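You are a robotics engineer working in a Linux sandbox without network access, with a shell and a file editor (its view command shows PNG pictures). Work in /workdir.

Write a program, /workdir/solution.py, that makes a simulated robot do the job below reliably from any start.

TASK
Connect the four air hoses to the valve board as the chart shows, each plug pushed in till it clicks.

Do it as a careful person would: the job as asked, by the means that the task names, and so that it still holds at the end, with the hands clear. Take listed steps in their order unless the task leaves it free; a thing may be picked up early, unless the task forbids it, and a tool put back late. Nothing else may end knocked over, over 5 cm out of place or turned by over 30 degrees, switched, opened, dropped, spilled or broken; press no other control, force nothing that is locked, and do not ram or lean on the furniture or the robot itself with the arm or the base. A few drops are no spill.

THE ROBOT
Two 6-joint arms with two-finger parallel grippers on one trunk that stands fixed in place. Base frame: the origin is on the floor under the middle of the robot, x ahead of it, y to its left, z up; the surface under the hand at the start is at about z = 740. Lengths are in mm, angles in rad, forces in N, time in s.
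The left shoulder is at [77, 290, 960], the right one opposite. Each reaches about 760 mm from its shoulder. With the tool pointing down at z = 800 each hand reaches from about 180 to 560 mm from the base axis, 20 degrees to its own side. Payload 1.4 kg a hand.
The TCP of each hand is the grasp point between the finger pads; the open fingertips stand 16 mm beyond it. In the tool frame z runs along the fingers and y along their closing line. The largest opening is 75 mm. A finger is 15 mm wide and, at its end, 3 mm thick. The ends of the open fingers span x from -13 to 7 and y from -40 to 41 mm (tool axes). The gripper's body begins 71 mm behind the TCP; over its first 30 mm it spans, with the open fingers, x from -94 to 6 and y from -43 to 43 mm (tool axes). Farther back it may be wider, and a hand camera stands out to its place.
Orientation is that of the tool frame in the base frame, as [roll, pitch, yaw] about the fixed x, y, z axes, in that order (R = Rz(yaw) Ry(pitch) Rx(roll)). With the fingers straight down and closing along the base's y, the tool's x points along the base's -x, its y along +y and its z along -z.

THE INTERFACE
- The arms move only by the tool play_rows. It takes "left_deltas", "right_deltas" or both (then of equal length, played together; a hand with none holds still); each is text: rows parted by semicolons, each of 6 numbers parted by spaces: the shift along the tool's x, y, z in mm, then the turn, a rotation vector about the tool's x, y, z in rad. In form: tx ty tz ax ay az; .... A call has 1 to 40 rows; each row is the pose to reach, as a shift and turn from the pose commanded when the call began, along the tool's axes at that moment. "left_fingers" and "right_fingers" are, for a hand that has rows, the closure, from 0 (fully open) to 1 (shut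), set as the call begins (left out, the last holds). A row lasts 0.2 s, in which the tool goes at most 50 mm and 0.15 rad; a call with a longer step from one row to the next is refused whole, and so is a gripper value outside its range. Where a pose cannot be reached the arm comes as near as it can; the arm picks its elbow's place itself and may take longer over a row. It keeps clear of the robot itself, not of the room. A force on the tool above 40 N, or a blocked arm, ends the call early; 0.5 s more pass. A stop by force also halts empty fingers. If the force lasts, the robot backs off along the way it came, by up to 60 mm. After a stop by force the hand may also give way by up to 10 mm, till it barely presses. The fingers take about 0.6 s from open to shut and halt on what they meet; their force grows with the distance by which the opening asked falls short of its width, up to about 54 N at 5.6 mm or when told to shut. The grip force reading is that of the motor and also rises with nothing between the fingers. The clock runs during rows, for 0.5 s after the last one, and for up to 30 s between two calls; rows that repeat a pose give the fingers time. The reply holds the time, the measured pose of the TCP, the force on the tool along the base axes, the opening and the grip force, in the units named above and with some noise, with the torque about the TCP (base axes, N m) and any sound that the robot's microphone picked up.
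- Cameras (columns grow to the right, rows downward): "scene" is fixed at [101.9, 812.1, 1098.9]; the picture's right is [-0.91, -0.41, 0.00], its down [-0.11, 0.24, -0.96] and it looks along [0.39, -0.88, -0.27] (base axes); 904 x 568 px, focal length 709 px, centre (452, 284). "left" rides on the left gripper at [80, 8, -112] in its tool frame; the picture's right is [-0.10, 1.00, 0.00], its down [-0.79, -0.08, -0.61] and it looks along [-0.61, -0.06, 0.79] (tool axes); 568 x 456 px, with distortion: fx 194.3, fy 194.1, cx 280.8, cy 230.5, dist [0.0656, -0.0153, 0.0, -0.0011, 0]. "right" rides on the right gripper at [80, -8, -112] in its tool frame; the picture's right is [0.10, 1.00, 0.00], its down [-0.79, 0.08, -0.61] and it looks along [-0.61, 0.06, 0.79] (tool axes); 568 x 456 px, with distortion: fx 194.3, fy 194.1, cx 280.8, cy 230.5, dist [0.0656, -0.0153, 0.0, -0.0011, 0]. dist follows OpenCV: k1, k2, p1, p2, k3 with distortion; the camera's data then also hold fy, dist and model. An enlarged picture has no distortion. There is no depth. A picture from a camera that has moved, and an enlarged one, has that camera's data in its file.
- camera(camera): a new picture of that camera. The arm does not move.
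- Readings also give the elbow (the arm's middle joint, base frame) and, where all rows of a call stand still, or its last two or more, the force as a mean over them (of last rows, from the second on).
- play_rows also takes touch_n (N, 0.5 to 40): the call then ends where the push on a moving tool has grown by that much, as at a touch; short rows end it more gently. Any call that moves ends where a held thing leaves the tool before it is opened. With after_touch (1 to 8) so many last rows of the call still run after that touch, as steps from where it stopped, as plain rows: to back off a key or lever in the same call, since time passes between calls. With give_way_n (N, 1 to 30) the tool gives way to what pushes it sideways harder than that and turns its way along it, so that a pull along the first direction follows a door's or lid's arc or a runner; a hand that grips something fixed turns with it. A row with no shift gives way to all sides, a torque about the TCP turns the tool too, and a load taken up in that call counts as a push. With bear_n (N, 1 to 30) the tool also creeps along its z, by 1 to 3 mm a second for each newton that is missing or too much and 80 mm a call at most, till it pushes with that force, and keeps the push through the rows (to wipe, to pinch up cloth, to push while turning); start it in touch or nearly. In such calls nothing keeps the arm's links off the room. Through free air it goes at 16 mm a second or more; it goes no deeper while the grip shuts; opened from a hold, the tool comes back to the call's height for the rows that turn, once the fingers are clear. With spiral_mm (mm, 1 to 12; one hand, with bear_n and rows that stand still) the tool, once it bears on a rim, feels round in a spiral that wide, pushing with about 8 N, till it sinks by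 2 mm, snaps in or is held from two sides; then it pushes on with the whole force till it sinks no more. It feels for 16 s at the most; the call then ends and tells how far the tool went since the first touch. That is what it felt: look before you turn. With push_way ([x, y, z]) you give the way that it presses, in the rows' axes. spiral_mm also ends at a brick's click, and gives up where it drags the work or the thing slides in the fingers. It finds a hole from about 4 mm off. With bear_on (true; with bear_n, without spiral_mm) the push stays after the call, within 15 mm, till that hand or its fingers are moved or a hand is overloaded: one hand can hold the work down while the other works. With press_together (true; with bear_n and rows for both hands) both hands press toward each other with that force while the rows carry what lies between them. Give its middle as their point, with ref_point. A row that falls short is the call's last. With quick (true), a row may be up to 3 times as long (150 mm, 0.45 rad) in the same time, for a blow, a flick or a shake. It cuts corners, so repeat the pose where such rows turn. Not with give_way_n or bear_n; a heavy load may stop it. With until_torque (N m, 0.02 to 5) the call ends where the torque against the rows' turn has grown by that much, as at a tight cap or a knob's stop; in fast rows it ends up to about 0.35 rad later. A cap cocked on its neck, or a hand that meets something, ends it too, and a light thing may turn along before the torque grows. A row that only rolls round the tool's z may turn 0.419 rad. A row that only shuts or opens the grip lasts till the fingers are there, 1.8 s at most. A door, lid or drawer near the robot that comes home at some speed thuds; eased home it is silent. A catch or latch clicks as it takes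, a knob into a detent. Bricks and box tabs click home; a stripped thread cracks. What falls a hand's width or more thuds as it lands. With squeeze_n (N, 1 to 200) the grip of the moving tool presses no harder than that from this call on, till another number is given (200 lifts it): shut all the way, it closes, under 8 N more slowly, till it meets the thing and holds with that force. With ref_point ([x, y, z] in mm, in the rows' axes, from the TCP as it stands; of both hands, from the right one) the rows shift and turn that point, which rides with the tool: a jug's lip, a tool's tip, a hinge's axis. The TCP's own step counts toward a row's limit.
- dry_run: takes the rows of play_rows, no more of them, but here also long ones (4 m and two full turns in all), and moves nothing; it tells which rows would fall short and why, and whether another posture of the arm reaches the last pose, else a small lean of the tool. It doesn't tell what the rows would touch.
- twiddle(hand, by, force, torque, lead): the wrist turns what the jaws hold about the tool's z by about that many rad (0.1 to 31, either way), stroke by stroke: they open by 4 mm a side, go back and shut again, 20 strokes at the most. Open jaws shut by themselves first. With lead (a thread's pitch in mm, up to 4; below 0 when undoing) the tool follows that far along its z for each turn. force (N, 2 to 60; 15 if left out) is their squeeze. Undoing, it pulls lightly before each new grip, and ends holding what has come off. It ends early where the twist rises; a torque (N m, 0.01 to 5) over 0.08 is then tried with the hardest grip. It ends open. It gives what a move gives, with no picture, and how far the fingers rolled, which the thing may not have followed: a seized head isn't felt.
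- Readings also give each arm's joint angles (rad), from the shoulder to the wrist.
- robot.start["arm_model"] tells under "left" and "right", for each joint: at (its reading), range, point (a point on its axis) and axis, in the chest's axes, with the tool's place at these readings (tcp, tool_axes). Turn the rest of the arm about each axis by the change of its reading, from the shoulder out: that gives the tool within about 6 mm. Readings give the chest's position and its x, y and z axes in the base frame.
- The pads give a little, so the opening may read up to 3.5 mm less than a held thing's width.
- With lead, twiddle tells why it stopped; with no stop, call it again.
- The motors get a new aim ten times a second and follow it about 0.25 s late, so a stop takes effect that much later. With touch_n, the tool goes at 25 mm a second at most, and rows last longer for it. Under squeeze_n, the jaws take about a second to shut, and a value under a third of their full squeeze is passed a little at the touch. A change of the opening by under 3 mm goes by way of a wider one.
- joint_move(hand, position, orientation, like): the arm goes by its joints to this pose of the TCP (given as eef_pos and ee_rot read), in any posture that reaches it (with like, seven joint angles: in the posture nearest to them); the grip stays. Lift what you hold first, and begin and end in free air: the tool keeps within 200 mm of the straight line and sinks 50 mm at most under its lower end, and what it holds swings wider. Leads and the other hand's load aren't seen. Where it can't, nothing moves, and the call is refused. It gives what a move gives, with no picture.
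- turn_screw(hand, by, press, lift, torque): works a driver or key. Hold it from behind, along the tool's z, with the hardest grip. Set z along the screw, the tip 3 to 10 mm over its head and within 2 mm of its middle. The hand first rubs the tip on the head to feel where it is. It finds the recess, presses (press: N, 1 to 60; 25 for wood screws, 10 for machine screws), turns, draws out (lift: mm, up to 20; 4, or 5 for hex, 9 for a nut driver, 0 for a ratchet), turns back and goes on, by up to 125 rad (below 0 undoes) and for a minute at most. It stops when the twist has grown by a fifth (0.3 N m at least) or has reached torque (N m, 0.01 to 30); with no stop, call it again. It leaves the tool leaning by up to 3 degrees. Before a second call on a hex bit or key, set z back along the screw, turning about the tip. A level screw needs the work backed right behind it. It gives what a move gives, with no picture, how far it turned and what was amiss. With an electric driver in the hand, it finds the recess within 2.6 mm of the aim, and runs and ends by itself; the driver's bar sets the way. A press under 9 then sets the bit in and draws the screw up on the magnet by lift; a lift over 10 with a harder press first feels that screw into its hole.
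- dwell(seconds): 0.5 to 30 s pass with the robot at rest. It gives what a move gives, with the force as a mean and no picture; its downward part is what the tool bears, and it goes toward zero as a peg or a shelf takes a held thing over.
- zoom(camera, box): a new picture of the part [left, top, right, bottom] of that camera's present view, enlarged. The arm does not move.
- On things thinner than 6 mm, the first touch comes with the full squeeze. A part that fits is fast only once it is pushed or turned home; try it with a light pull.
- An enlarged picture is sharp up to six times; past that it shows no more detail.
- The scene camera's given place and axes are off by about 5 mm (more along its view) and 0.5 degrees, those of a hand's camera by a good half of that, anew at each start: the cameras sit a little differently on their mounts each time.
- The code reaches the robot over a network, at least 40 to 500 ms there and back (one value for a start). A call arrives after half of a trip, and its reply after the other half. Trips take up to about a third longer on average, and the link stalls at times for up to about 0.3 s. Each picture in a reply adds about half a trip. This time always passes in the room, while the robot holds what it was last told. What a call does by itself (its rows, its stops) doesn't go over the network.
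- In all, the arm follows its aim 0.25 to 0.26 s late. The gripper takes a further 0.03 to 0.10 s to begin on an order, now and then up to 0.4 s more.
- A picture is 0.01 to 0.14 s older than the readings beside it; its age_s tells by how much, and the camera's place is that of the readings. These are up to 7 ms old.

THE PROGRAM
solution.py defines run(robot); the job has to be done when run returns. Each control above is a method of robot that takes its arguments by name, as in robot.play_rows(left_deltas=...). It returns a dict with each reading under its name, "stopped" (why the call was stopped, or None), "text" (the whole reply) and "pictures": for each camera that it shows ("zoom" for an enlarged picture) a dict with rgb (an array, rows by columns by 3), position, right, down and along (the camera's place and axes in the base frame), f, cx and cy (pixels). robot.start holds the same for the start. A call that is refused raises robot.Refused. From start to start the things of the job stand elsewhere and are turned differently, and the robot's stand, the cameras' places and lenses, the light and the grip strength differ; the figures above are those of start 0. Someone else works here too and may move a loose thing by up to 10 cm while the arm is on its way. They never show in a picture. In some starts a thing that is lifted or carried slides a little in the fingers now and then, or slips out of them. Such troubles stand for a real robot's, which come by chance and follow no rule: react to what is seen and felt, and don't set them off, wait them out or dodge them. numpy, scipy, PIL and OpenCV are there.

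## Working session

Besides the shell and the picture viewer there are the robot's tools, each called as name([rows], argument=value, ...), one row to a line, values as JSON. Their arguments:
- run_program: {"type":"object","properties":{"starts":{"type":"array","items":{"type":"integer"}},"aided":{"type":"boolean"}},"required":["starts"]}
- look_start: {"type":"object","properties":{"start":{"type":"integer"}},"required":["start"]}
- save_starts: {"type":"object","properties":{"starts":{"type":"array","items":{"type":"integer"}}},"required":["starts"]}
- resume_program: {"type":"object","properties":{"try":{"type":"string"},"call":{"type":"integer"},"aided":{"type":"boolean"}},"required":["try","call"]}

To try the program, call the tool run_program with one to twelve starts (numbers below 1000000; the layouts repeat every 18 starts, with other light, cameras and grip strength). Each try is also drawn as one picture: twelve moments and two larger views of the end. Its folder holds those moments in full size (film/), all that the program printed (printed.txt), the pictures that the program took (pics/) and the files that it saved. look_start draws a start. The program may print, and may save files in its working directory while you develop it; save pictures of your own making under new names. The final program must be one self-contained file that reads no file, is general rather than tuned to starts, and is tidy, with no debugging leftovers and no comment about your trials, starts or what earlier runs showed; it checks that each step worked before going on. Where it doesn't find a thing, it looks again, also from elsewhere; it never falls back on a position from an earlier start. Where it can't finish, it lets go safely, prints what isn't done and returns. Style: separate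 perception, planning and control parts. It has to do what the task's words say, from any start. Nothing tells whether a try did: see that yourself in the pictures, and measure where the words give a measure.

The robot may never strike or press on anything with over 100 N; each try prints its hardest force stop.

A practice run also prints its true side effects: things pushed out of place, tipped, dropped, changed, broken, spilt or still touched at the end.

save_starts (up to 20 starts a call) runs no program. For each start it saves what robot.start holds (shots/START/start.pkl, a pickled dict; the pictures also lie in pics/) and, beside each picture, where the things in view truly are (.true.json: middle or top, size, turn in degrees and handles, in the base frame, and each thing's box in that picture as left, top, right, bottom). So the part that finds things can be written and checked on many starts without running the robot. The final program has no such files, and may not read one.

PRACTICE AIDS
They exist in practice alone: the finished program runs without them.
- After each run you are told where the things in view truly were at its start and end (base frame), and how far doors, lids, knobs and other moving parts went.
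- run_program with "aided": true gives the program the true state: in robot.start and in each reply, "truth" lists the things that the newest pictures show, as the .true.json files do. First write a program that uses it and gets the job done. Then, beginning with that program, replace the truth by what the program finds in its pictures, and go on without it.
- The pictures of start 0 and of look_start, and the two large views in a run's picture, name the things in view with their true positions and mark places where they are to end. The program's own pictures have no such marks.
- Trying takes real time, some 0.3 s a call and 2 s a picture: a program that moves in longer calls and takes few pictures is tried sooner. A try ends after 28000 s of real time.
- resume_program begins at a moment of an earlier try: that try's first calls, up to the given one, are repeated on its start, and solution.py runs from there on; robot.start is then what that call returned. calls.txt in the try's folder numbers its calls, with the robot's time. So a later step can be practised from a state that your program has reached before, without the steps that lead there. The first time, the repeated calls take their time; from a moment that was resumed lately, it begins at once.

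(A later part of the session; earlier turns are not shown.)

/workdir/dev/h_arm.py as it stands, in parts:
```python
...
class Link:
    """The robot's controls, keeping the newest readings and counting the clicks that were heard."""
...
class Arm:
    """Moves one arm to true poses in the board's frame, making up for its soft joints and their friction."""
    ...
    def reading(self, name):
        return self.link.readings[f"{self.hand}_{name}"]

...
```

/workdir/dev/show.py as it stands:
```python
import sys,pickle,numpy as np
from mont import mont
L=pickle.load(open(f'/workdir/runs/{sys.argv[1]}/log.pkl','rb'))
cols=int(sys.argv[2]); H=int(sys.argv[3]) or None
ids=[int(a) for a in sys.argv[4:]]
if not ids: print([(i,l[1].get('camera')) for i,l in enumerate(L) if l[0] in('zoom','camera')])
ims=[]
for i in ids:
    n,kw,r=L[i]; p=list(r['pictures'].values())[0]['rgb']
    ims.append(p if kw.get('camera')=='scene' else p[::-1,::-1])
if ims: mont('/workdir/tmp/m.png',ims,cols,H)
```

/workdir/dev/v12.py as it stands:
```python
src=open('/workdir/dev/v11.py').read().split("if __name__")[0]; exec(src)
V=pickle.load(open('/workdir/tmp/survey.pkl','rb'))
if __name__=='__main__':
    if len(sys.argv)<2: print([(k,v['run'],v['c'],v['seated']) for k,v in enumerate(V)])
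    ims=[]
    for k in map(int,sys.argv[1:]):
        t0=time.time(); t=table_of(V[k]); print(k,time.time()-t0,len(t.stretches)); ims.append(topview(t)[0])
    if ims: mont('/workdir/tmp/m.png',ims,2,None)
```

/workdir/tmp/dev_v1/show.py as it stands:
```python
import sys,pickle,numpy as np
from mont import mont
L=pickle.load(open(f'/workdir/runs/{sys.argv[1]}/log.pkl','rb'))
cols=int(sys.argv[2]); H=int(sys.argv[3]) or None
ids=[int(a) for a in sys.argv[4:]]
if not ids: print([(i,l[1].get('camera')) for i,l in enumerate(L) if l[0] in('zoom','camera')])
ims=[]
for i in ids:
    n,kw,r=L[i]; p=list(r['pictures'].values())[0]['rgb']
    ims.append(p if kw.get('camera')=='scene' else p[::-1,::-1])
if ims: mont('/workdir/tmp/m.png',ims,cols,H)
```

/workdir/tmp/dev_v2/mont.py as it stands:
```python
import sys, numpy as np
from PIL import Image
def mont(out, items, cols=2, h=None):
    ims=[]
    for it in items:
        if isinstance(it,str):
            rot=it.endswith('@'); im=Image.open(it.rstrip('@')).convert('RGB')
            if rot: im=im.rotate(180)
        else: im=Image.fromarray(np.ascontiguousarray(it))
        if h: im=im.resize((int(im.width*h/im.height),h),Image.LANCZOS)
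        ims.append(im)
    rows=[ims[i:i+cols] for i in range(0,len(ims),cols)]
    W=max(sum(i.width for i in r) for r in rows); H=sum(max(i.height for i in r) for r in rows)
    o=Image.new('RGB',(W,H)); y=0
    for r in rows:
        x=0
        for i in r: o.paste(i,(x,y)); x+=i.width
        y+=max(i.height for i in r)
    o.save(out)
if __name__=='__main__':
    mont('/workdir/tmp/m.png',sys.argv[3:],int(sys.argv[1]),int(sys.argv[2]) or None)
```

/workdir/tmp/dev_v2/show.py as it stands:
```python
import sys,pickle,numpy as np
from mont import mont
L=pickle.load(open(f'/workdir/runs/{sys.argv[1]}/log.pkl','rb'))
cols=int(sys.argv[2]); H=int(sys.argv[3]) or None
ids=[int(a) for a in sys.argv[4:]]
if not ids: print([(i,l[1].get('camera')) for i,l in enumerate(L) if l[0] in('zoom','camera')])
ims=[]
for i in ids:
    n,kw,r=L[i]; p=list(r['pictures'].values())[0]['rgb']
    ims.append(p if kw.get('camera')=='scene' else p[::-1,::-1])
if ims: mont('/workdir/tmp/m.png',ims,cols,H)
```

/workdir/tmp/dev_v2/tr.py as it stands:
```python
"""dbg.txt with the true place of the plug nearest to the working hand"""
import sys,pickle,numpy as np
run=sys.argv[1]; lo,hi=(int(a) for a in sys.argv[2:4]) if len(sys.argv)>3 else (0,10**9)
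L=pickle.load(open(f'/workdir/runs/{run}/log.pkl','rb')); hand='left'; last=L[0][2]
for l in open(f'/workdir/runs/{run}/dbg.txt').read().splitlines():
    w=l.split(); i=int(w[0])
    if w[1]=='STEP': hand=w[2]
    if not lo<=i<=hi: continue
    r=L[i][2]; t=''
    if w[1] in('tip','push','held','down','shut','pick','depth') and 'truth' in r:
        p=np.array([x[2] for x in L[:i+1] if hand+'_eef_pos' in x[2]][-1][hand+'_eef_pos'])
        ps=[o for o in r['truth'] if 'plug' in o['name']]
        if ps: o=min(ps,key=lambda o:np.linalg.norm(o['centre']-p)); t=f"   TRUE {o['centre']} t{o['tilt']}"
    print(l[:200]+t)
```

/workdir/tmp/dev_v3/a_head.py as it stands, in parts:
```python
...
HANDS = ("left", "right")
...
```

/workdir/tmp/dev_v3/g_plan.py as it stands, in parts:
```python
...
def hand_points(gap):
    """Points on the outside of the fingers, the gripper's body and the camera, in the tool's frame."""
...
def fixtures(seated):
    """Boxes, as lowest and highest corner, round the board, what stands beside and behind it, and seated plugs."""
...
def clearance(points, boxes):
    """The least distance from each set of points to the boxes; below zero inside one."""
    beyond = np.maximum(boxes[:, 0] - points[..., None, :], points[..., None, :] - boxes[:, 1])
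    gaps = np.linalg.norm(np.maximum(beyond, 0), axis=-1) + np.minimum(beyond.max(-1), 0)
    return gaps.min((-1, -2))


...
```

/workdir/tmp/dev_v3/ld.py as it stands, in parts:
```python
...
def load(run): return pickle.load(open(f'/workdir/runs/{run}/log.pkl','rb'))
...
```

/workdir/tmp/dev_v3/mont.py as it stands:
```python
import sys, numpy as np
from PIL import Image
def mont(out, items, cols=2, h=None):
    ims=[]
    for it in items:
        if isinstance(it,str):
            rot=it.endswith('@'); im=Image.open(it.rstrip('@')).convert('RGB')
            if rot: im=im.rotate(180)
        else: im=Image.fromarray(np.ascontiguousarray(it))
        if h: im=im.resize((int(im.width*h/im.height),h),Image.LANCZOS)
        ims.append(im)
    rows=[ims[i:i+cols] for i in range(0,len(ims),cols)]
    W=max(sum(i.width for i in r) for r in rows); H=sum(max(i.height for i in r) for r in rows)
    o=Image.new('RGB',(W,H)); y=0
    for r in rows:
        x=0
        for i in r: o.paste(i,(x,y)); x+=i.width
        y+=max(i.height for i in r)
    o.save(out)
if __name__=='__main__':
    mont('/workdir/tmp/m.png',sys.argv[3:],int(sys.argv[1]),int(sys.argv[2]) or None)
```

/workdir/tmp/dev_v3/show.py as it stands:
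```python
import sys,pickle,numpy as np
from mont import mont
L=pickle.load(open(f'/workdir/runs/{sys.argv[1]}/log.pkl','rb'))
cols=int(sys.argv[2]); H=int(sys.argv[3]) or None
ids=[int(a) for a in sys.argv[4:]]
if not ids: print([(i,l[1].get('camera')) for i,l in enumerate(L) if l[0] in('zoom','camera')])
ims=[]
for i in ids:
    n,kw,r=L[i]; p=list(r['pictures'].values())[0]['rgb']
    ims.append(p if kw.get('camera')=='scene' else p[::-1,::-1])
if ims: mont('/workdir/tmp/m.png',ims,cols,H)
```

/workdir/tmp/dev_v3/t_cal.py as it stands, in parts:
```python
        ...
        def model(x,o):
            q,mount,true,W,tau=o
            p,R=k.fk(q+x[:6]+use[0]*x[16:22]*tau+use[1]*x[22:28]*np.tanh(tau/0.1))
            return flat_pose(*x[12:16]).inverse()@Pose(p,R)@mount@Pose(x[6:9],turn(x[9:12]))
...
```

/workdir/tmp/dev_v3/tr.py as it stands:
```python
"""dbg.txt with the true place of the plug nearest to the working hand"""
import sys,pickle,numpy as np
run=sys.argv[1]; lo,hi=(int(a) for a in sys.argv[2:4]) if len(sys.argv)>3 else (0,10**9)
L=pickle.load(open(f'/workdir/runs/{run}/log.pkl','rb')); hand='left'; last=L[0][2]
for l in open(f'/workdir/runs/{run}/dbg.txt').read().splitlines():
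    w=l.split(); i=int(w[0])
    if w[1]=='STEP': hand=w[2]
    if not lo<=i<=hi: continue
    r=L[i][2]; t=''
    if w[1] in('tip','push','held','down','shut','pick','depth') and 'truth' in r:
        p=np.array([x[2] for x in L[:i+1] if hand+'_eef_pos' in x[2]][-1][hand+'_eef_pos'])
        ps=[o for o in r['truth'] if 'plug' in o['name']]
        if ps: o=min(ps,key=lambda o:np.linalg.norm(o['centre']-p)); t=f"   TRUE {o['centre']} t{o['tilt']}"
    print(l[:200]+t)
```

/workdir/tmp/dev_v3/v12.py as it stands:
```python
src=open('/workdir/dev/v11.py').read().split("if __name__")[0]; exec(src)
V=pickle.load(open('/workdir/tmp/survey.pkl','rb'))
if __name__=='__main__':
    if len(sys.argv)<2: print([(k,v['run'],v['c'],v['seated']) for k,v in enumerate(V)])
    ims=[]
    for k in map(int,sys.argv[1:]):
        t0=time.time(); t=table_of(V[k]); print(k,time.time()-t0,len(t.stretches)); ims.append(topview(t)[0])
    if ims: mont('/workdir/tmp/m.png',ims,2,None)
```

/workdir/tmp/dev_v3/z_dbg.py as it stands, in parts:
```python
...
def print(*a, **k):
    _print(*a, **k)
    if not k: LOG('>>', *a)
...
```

View /workdir/runs/024_start42/film.png

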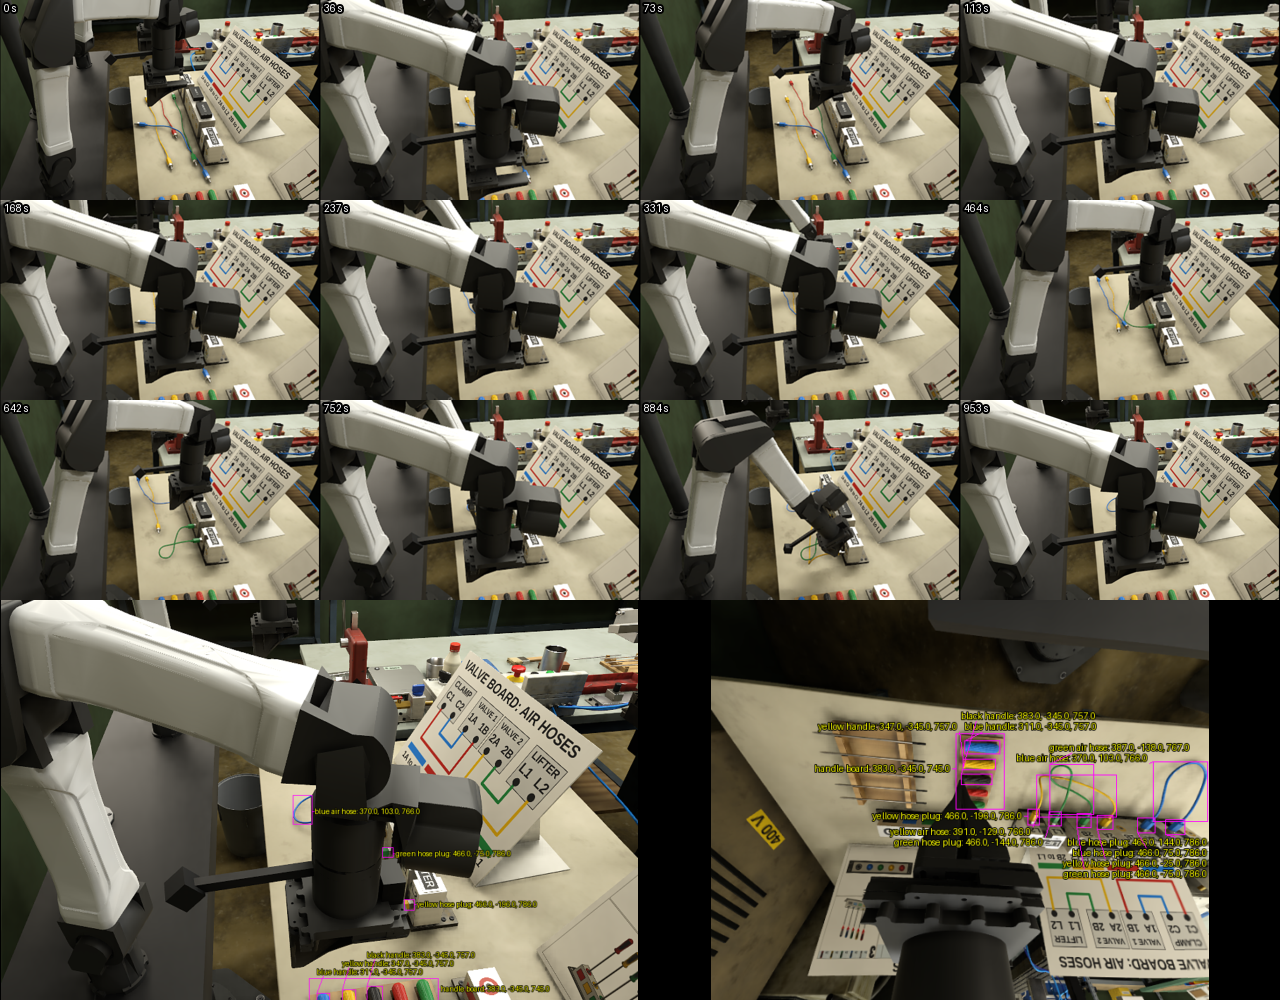

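```bash
cd /workdir/dev; python3 v9.py 024_start42 024_start39 024_start37 024_start38 024_start40 024_start43 023_start0 023_start16; python3 v12.py | head -c 1500; echo; python3 v12.py 0 1 2 3 4 5 6 7; python3 tr.py 024_start42 113 242
```

```text
200 109
[(0, '024_start42', 50, []), (1, '024_start42', 71, []), (2, '024_start42', 92, []), (3, '024_start42', 115, []), (4, '024_start42', 153, [5]), (5, '024_start42', 180, [5]), (6, '024_start42', 213, [5]), (7, '024_start42', 242, [5]), (8, '024_start42', 285, [5, 6]), (9, '024_start42', 328, [2, 5, 6]), (10, '024_start42', 371, [1, 2, 5, 6]), (11, '024_start42', 418, [1, 2, 4, 5, 6]), (12, '024_start42', 462, [1, 2, 4, 5, 6, 7]), (13, '024_start42', 480, [1, 2, 4, 5, 6, 7]), (14, '024_start42', 498, [1, 2, 4, 5, 6, 7]), (15, '024_start39', 50, []), (16, '024_start39', 82, [6]), (17, '024_start39', 105, [6]), (18, '024_start39', 126, [6]), (19, '024_start39', 148, [6]), (20, '024_start39', 151, [6]), (21, '024_start39', 154, [6]), (22, '024_start39', 157, [6]), (23, '024_start39', 160, [6]), (24, '024_start39', 163, [6]), (25, '024_start39', 166, [6]), (26, '024_start39', 169, [6]), (27, '024_start39', 172, [6]), (28, '024_start39', 175, [6]), (29, '024_start39', 178, [6]), (30, '024_start39', 181, [6]), (31, '024_start37', 50, []), (32, '024_start37', 80, [6]), (33, '024_start37', 115, [5, 6]), (34, '024_start37', 138, [5, 6]), (35, '024_start37', 159, [5, 6]), (36, '024_start37', 180, [5, 6]), (37, '024_start37', 211, [2, 5, 6]), (38, '024_start37', 243, [1, 2, 5, 6]), (39, '024_start37', 274, [1, 2, 4, 5, 6]), (40, '024_start37', 304, [1, 2, 4, 5, 6, 7]), (41, '024_start37', 334, [1, 2, 3, 4, 5, 6, 7]), (42, '024_start37', 366, [0, 1, 2, 3, 4, 5, 6, 7]), (43, '024_start38', 5
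0 4.318932771682739 111
1 4.7849767208099365 123
2 4.078817367553711 114
3 4.257080793380737 109
4 4.103318691253662 90
5 4.2394795417785645 88
6 2.5073533058166504 66
7 2.2955007553100586 71
115 PLUGS r(-105,50,-131;1.7) r(-89,357,118;0.6) y(-128,-22,-92;1.5) y(-138,317,91;0.6) g(-122,-80,-94;1.5) g(-20,230,86;1.0) b(-105,-11,-69;0.9) b(-179,319,89;0.6) cpu 30 real 275
115 STEP left green [-122.  -80.    7.] Plug port 2B place None grip [36.  0.  0.] gap 26 cost 2.5
118   approach [-125.6  -82.3    7.5] h -93 q 0.67 grip [36.  0.  0.] gap 26 cost 0.0 was 0.0
120   pick [-125.2  -81.5    8.2] [-0.3  4.6] h -93 q 0.74   TRUE [352.0, -90.0, 748.0] t85
122   down [ 1.8  1.8 -0.7] [0.3 0.2 0.4] F [-0.7, 0.1, 3.4] gap 26.3 0.3   TRUE [351.0, -90.0, 748.0] t87
123   shut [ 0.6  1.4 -0.8] [-0.1  0.6  0. ] F [-0.6, 1.8, 3.4] gap 15.5 54.6   TRUE [352.0, -90.0, 748.0] t87
129   held [-0.5  0.1 12.6] change [ 0.1  0.1 -0.9] [-0.6  1.6  0.3] q 0.70   TRUE [439.0, -74.0, 785.0] t87
129   mouth [0.  0.5 0.7]
133     tip steady [-6.8  2.3  5.3] F [1.5, -1.0, -0.6]   TRUE [445.0, -72.0, 791.0] t89
134     tip touch [3.5 3.3 9.5] F [-7.4, 3.9, 1.3]   TRUE [454.0, -73.0, 796.0] t90
134   room 10.416109710082953 [3.5 0.5 0.7]
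135     tip rub 1.7 -1.6 [ 6.2  2.1 -0.2] F [-4.7, -0.4, 3.1]   TRUE [460.0, -75.0, 786.0] t90
136     tip shove 13.0 [8.2 1.7 0. ] F [-4.9, 4.0, -1.3]   TRUE [462.0, -75.0, 786.0] t90
137   TEXT heard: snap
137     tip shove 24.0 [12.7  1.7  0.3] F [-5.2, 5.2, -3.4]   TRUE [466.0, -75.0, 786.0] t90
137 >> The green hose has clicked into 2B.
153 PLUGS r(-87,360,123;1.0) r(-100,50,-136;0.6) y(-128,-17,-94;3.3) y(-136,320,91;1.1) g(-24,193,54;2.2) b(-103,-15,-71;3.5) b(-176,321,92;1.1) cpu 51 real 378
153 STEP left red [-34. 244.   3.] Stretch port False place (array([-65., 266.,   3.]), np.float64(-76.0)) grip [15.  0.  0.] gap 15 cost 11.6
156   approach [-33.1 244.4   2.8] h -75 q 0.00 grip [15.  0.  0.] gap 15 cost 0.0 was 0.0
158   pick [-34.2 244.1   2.8] [0. 0.] h -76 q 0.00   TRUE [458.0, 202.0, 747.0] t90
162   down [-4.9 -2.8 12.3] [-0.7  0.8 -0.2] F [-6.2, 2.3, 13.0] gap 14.0 0.0   TRUE [458.0, 202.0, 747.0] t90
163   TEXT stopped in row 1 (left hand): the force on the tool passed its limit at 40 N (the readings are from after the stop); the commanded pose is now the measured one
163   shut [-1.6 -4.   4.2] [-1.2  0.1 -0.4] F [-1.7, -0.3, 0.8] gap 0.0 0.1   TRUE [458.0, 202.0, 747.0] t90
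163 >> Setback: the fingers have no proper hold on the red hose.
180 PLUGS r(-89,358,116;1.1) r(-100,50,-138;0.6) y(-128,-18,-93;2.9) y(-138,318,91;1.1) g(-24,192,54;2.6) b(-103,-16,-70;2.8) b(-176,321,92;1.2) cpu 67 real 435
180 STEP left red [-45. 268.   3.] Stretch port False place (array([-76., 291.,   3.]), np.float64(-74.0)) grip [15.  0.  0.] gap 15 cost 12.4
183   approach [-42.9 269.    2.8] h -73 q 0.00 grip [15.  0.  0.] gap 15 cost 0.0 was 0.0
185   pick [-43.2 268.9   2.8] [0. 0.] h -71 q 0.00   TRUE [458.0, 202.0, 747.0] t90
187   down [-1.6 -0.8 -0.1] [0.1 0.  0.2] F [-1.0, 0.1, 6.7] gap 15.2 0.4   TRUE [458.0, 202.0, 747.0] t90
188   shut [-3.1 -1.6 -0.1] [-0.   0.3  0.3] F [-3.2, 1.3, 7.7] gap 2.0 54.8   TRUE [458.0, 202.0, 747.0] t90
191 >> The red hose has been moved to make the job easier.
194   TEXT heard: thud, thud, thud
213 PLUGS y(-128,-18,-93;4.4) y(-136,319,91;1.7) g(-24,194,53;3.8) b(-103,-10,-69;3.5) b(-178,320,92;1.8) cpu 87 real 510
213 STEP right green [-24. 194.   7.] Plug port L1 place None grip [42. -8.  0.] gap 26 cost 0.8
216   approach [-24.9 195.9   6.7] h 53 q 0.69 grip [ 42.   0. -16.] gap 32 cost 3.3 was 0.8
218   pick [-21.9 194.3   5.5] [3.7 0. ] h 54 q 0.74   TRUE [458.0, 204.0, 747.0] t90
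219   TEXT stopped in row 4 (right hand): the force on the tool passed its limit at 40 N (the readings are from after the stop); the commanded pose is now the measured one
219 >> Setback: the fingers don't get down to the green hose.
242 PLUGS y(-128,-17,-93;4.8) y(-136,319,91;1.7) g(-24,193,53;3.4) b(-103,-10,-70;3.7) b(-178,320,92;1.8) cpu 106 real 580
242 STEP right green [-24. 193.   7.] Plug port L1 place None grip [42. -8.  0.] gap 26 cost 2.0
```

View /workdir/tmp/m.png

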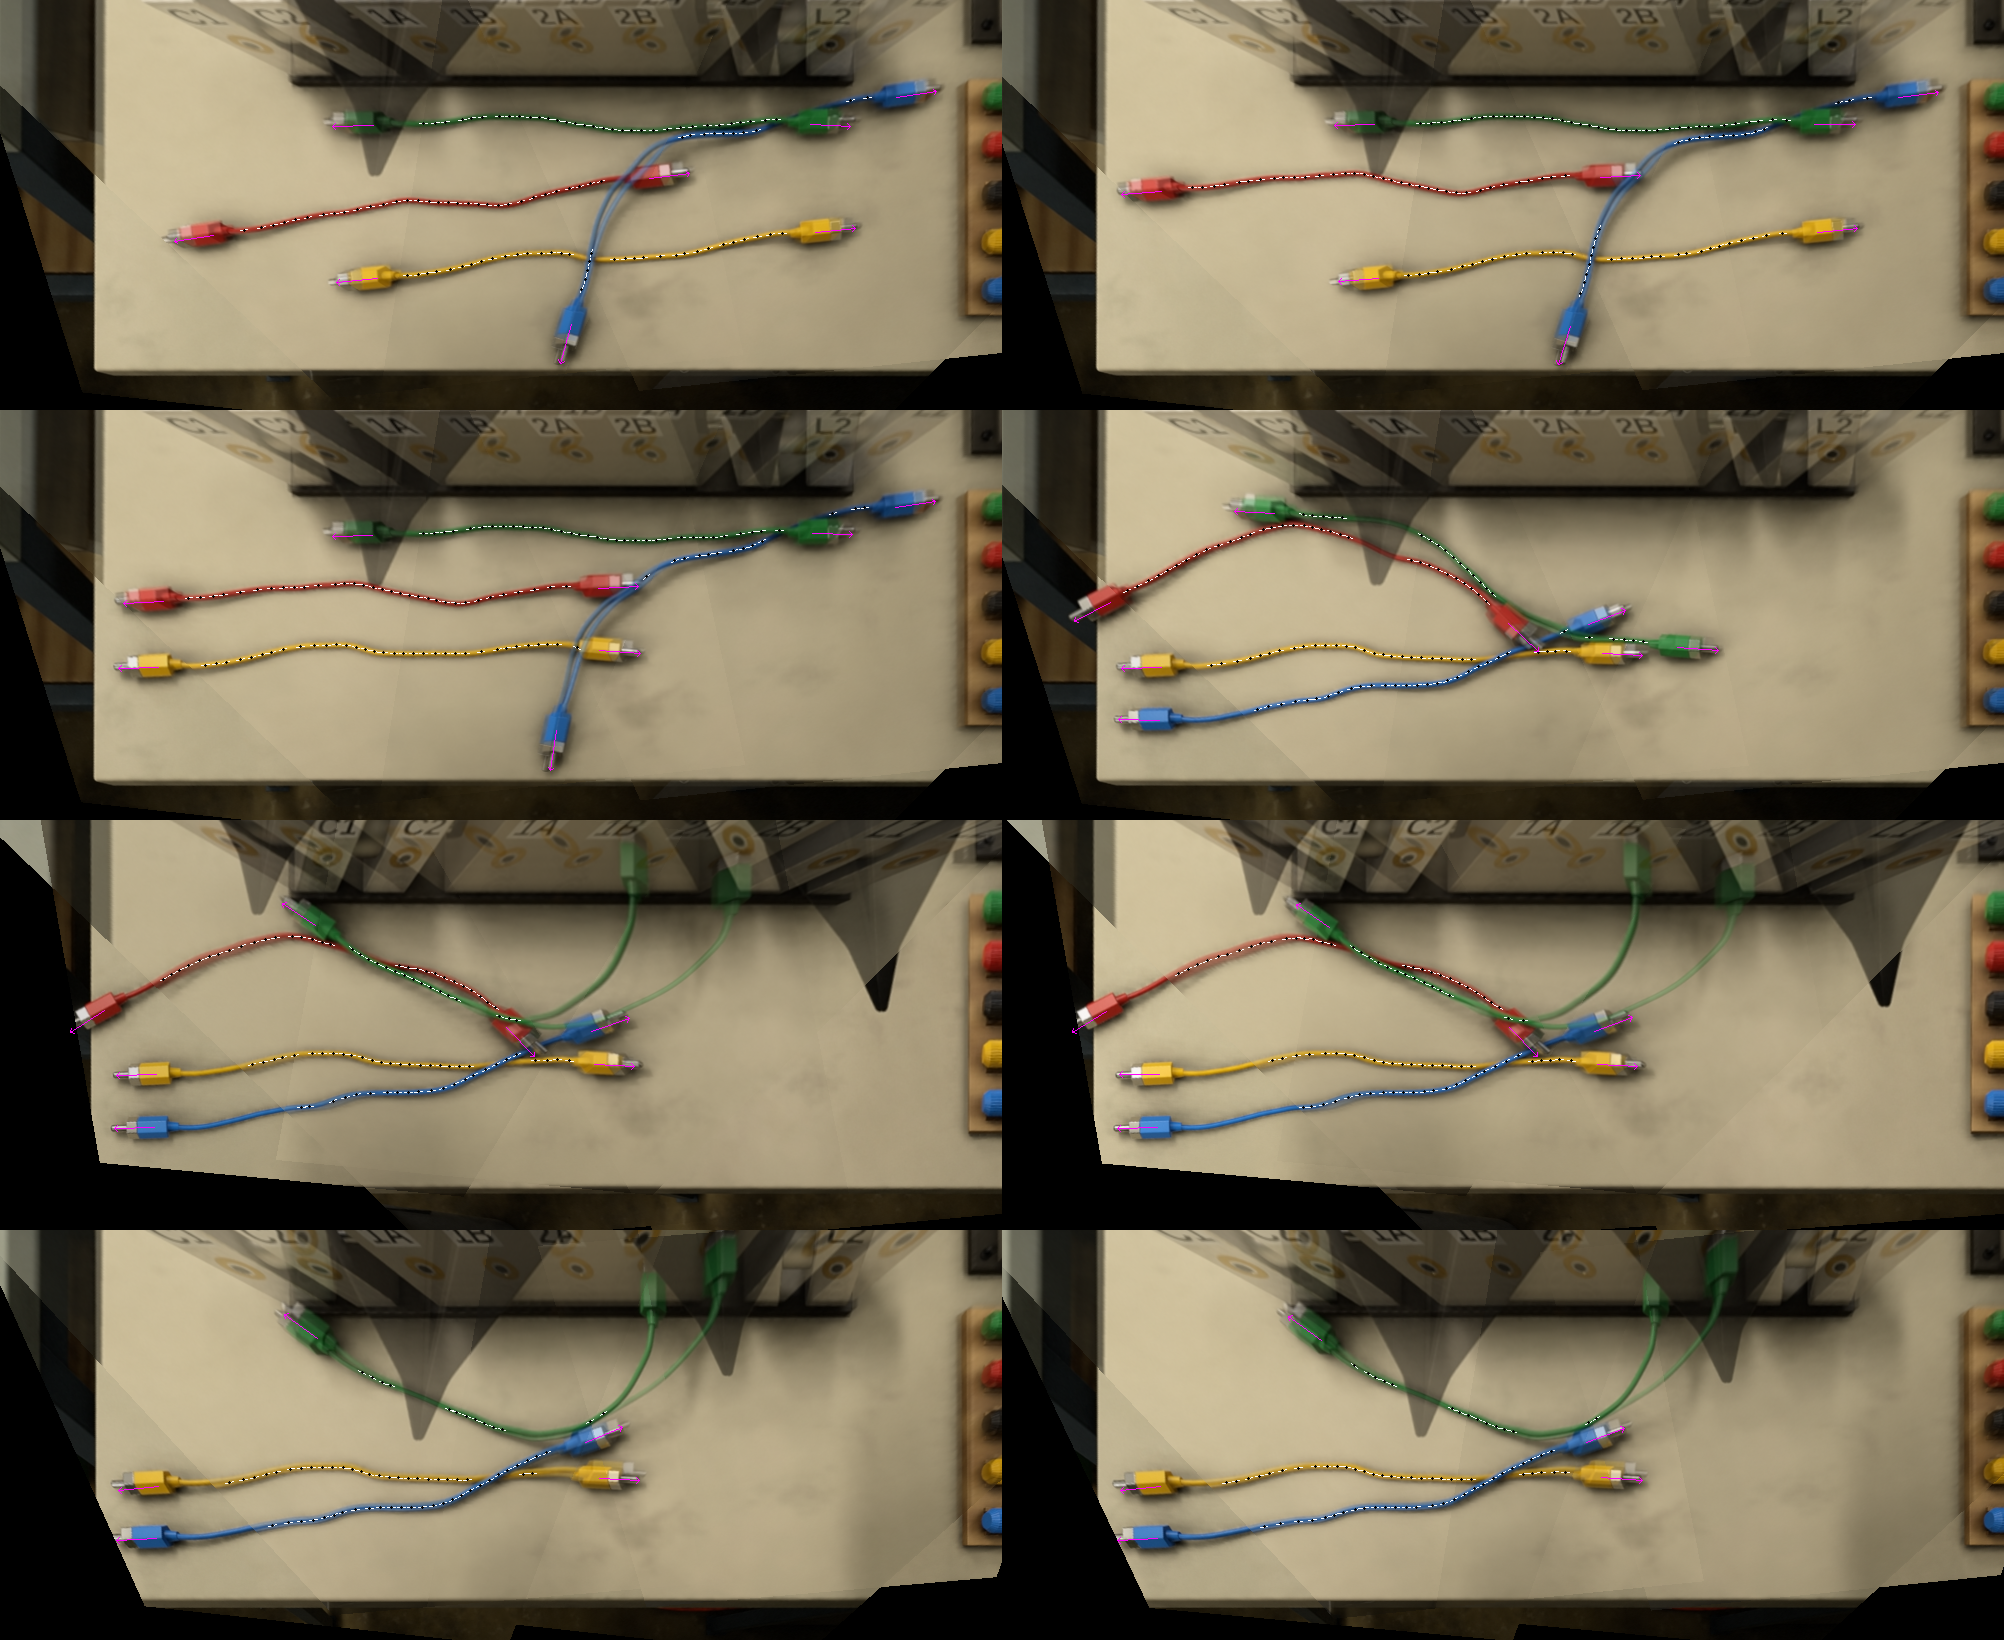

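```bash
cd /workdir/dev; python3 show.py 024_start42 2 0 156 158 216 218; cp /workdir/tmp/m.png /workdir/tmp/m1.png; ls /workdir/runs/024_start42/film /workdir/runs/024_start42/pics | head -30; sed -n 155,165p /workdir/runs/024_start42/calls.txt | cut -c1-300; ls /workdir/runs
```

```text
/workdir/runs/024_start42/film:
00_0s.png
01_36s.png
02_73s.png
03_113s.png
04_168s.png
05_237s.png
06_331s.png
07_464s.png
08_642s.png
09_752s.png
10_884s.png
11_953s.png

/workdir/runs/024_start42/pics:
000_left.json
000_left.png
000_right.json
000_right.png
000_scene.json
000_scene.png
007_zoom.json
007_zoom.png
010_zoom.json
010_zoom.png
012_zoom.json
012_zoom.png
015_zoom.json
015_zoom.png
017_zoom.json
155 316.2 s play_rows
156 316.3 s zoom
157 318.1 s play_rows
158 318.2 s zoom
159 321.7 s play_rows
160 325.1 s play_rows
161 328.6 s play_rows
162 330.8 s play_rows
163 331.7 s play_rows
164 332.5 s joint_move
165 333.3 s play_rows
002_start10
003_start0
004_start10
004_start13
005_start10
006_start0
007_start0
008_start18
009_start18
010_start18
011_start25
011_start3
012_start18
013_start18
014_start18
015_start18
016_start18
017_start18
018_start1
018_start2
018_start4
018_start5
019_start5
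020_start5
021_start0
021_start12
021_start14
021_start16
021_start5
021_start8
022_start14
023_start0
023_start16
024_start37
024_start38
024_start39
024_start40
024_start42
024_start43
```

View /workdir/tmp/m1.png

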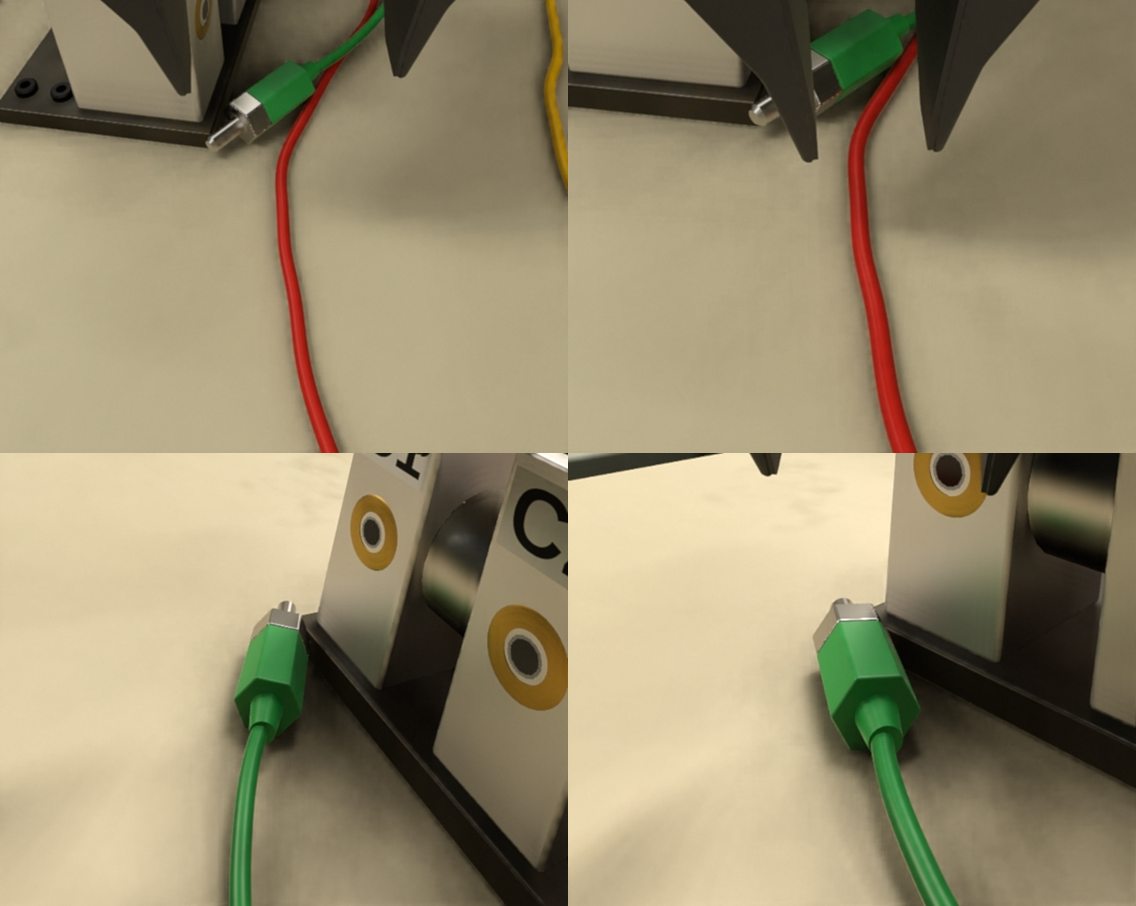

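```bash
cd /workdir/dev; cat > r4.py <<'E'
"""clearance of the hand model at given calls"""
exec(open('/workdir/dev/ld.py').read())
run=sys.argv[1]; L=load(run); notes=pickle.load(open(f'/workdir/runs/{run}/notes.pkl','rb')); plan=[n for n in notes if n[1]=='plan'][0]
class R: start=L[0][2]
link=Link(R); arms={h:Arm(link,h) for h in HANDS}
for a in arms.values(): a.model.values=plan[4][a.hand]
for c in map(int,sys.argv[2:]):
    n,kw,r=L[c]
    if n!='play_rows': continue
    h=[x for x in kw if 'deltas' in x][0].split('_')[0]; link.readings=r; a=arms[h]; t=a.tool; gap=a.reading('finger_gap')
    hp=hand_points(gap); P=t(hp); B=fixtures(())
    d=np.array([[clearance(p[None],b[None]) for b in B] for p in P]); i,j=np.unravel_index(d.argmin(),d.shape)
    print(c,h,'tcp',t.p.round(1),'head %.0f'%np.degrees(np.arctan2(-t.R[1,0],-t.R[0,0])),'z',t.R[:,2].round(2),'gap',gap,'F',a.reading('contact_force'),'T',a.reading('ft_torque'),'room %.1f'%d.min(),'at',hp[i].round(),P[i].round(),'box',j,r['stopped'] and 'STOP')
E
python3 r4.py 024_start42 157 159 160 161 162 163 217 219 220 221 222 246 247 248 249 250 251 252; python3 tr.py 024_start39 126 148;  python3 r4.py 024_start39 127 128 129 130 131 132 133 134 135 136 137 138 139 140
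```

```text
157 left tcp [-37.6 242.8  41.3] head -75 z [ 0.05 -0.25 -0.97] gap 20.8 F [-0.5, 0.1, 1.8] T [-0.03, -0.03, 0.01] room 17.4 at [-41.  12. -31.] [-17. 216.  82.] box 0 None
159 left tcp [-39.6 245.1  32.6] head -75 z [ 0.04 -0.25 -0.97] gap 14.7 F [1.8, 0.2, -0.3] T [-0.02, -0.02, -0.02] room 19.7 at [-62.   9. -47.] [-17. 201.  94.] box 0 None
160 left tcp [-37.5 243.7  34.6] head -76 z [ 0.05 -0.25 -0.97] gap 14.6 F [-0.7, 0.3, -0.1] T [-0.04, -0.11, -0.04] room 19.2 at [-47.   9. -39.] [-19. 211.  85.] box 0 None
161 left tcp [-37.  244.9  35. ] head -76 z [ 0.05 -0.25 -0.97] gap 14.6 F [-0.8, 0.2, -0.2] T [0.0, -0.09, -0.07] room 18.7 at [-47.   9. -39.] [-19. 213.  85.] box 0 None
162 left tcp [-39.1 241.3  29.5] head -76 z [ 0.05 -0.26 -0.96] gap 14.0 F [-6.2, 2.3, 13.0] T [-0.63, -0.89, -0.22] room 18.6 at [-35.  23. -55.] [-11. 229.  92.] box 0 None
163 left tcp [-35.8 240.   21.4] head -76 z [ 0.06 -0.27 -0.96] gap 0.0 F [-1.7, -0.3, 0.8] T [0.04, -0.19, -0.06] room 17.8 at [-39.  19. -63.] [-12. 225.  93.] box 0 STOP
217 right tcp [-26.  191.5  61.2] head 37 z [ 0.54  0.41 -0.73] gap 38.7 F [-11.3, -11.5, 7.3] T [0.08, -0.38, -0.14] room 2.2 at [ -4. -21.  16.] [ -2. 183.  52.] box 0 None
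219 right tcp [-33.9 184.6  17.8] head 37 z [ 0.52  0.37 -0.77] gap 32.8 F [-1.0, -0.5, 1.2] T [0.07, 0.02, 0.02] room 8.2 at [ -4. -18.  16.] [-12. 178.   8.] box 2 STOP
221 right tcp [-34.4 185.   17.9] head 38 z [ 0.52  0.37 -0.77] gap 32.8 F [-1.1, -0.6, -0.2] T [0.05, -0.01, 0.0] room 8.7 at [ -4. -18.  16.] [-13. 178.   8.] box 2 None
222 right tcp [-34.8 185.6  18.5] head 38 z [ 0.52  0.37 -0.77] gap 44.7 F [-1.5, 0.0, 0.5] T [0.04, -0.02, -0.01] room 5.6 at [ -4. -24.  16.] [ -9. 174.   9.] box 2 None
246 right tcp [-35.4 194.   42.2] head 53 z [ 0.54  0.41 -0.74] gap 34.6 F [-4.2, -6.3, 0.9] T [-0.06, 0.06, 0.05] room 11.2 at [ -4. -19.  16.] [-11. 190.  36.] box 0 None
248 right tcp [-33.2 195.4  36.8] head 52 z [ 0.54  0.41 -0.73] gap 28.6 F [0.6, 0.0, 1.0] T [0.01, 0.01, 0.02] room 11.2 at [ -4. -16.  16.] [-11. 193.  30.] box 0 None
249 right tcp [-33.2 189.8  18. ] head 53 z [ 0.54  0.4  -0.74] gap 28.6 F [-4.5, -4.4, 5.6] T [0.0, 0.06, -0.05] room 7.9 at [ -4. -16.  16.] [-11. 187.  11.] box 2 None
250 right tcp [-32.5 191.7  18.1] head 53 z [ 0.54  0.41 -0.73] gap 15.2 F [-4.2, -3.2, 3.3] T [-0.1, 0.07, -0.05] room 11.4 at [ -4. -10.  16.] [-15. 194.  10.] box 2 None
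251 right tcp [-46.6 186.5  68.2] head 53 z [ 0.53  0.4  -0.75] gap 15.2 F [1.9, 1.2, -3.0] T [0.04, -0.01, 0.09] room 29.4 at [ -4. -10.  16.] [-29. 189.  60.] box 0 None
252 right tcp [ -88.3 -146.5   84.1] head 0 z [ 0.67 -0.   -0.75] gap 15.2 F [2.1, 2.2, -1.5] T [-0.05, 0.06, 0.06] room 74.6 at [ -4. -10.  16.] [ -75. -156.   75.] box 0 None
126 PLUGS r(-174,-128,-87;1.2) r(-197,209,94;0.9) y(-138,-18,-87;1.5) y(-166,319,92;0.5) g(-98,125,73;1.2) b(-101,-21,-86;1.6) b(-132,316,95;0.5) cpu 38 real 296
126 STEP left red [-197.  209.    7.] Plug port False place (array([-190.,  318.,    7.]), np.float64(90.0)) grip [ 15.   0. 180.] gap 26 cost 8.0
129   approach [-196.3  209.2    7. ] h 95 q 0.61 grip [ 15.   0. 180.] gap 26 cost 0.0 was 0.0
131   pick [-196.6  209.7    6.8] [ 0.2 -0.5] h 94 q 0.66   TRUE [278.0, 220.0, 747.0] t90
133   down [-4.8  0.7  0.7] [ 0.2  0.8 -0. ] F [-1.1, 1.9, 13.1] gap 26.3 0.1   TRUE [278.0, 220.0, 747.0] t90
134   shut [-2.   0.6  0.6] [ 0.2  0.1 -0. ] F [0.5, 1.3, 12.6] gap 15.5 55.9   TRUE [277.0, 220.0, 748.0] t90
137   TEXT stopped in row 6 (left hand): the force on the tool passed its limit at 40 N (the readings are from after the stop); the commanded pose is now the measured one
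137 >> The red hose has been moved to make the job easier.
148 PLUGS r(-178,-22,-90;1.2) r(-195,315,91;0.6) y(-138,-18,-87;1.4) y(-167,319,90;0.5) g(-98,125,73;1.2) b(-101,-21,-86;1.7) b(-133,315,96;0.5) cpu 47 real 342
148 STEP left blue [-114.  128.    3.] Stretch port False place (array([-151.,  139.,    3.]), np.float64(78.0)) grip [15. -9.  0.] gap 10 cost 12.8
127 right tcp [-205.  -392.9  240.8] head -0 z [ 0.01 -0.   -1.  ] gap 0.0 F [2.6, 0.5, 1.9] T [0.0, -0.04, -0.03] room 196.7 at [-94.  43. -74.] [-111. -350.  315.] box 6 None
128 left tcp [-201.6  209.1   86.3] head -86 z [ 0.01 -0.25 -0.97] gap 47.7 F [0.9, 0.5, 1.1] T [0.07, 0.03, 0.09] room 166.5 at [  7.  50. -63.] [-154.  235.  145.] box 0 None
130 left tcp [-199.   210.3   42.4] head -85 z [ 0.02 -0.25 -0.97] gap 32.6 F [-0.4, -0.8, 1.8] T [0.05, 0.01, -0.04] room 158.5 at [-94.  43. -74.] [-149.  143.  138.] box 0 None
132 left tcp [-196.   210.4   36. ] head -86 z [ 0.02 -0.26 -0.97] gap 26.6 F [-1.5, 0.5, 0.2] T [-0.01, -0.02, 0.05] room 155.1 at [-74.  43. -74.] [-149.  161.  127.] box 0 None
133 left tcp [-201.4  210.3   17.5] head -85 z [ 0.01 -0.25 -0.97] gap 26.3 F [-1.1, 1.9, 13.1] T [0.06, -0.09, -0.02] room 154.3 at [-94.  43. -74.] [-152.  142.  112.] box 0 None
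134 left tcp [-198.6  210.2   17.4] head -86 z [ 0.02 -0.25 -0.97] gap 15.5 F [0.5, 1.3, 12.6] T [0.04, 0.22, -0.02] room 152.7 at [-94.  43. -74.] [-150.  142.  113.] box 0 None
135 left tcp [-194.6  208.1   71.7] head -86 z [ 0.03 -0.26 -0.96] gap 15.5 F [-0.2, -0.8, -2.5] T [0.05, -0.06, 0.05] room 165.3 at [-14.  43. -74.] [-153.  217.  147.] box 0 None
136 left tcp [-189.9  318.9   50.5] head -90 z [-0.   -0.26 -0.97] gap 15.5 F [-2.9, -1.8, 0.5] T [0.01, -0.03, 0.04] room 161.9 at [-94.  43. -74.] [-146.  247.  146.] box 0 None
137 left tcp [-194.3  318.1   18.1] head -90 z [-0.02 -0.26 -0.97] gap 15.5 F [0.0, -0.4, 3.8] T [0.06, -0.1, -0.04] room 155.7 at [-94.  43. -74.] [-150.  246.  113.] box 0 STOP
139 left tcp [-194.4  318.1   18.2] head -90 z [-0.02 -0.26 -0.97] gap 15.5 F [-0.1, -0.5, 1.8] T [0.06, -0.05, -0.06] room 155.8 at [-94.  43. -74.] [-150.  246.  113.] box 0 None
140 left tcp [-198.2  318.    18.6] head -90 z [-0.03 -0.26 -0.97] gap 27.4 F [-0.3, 0.5, 2.5] T [0.0, -0.05, 0.02] room 157.9 at [-94.  43. -74.] [-152.  246.  113.] box 0 None
```

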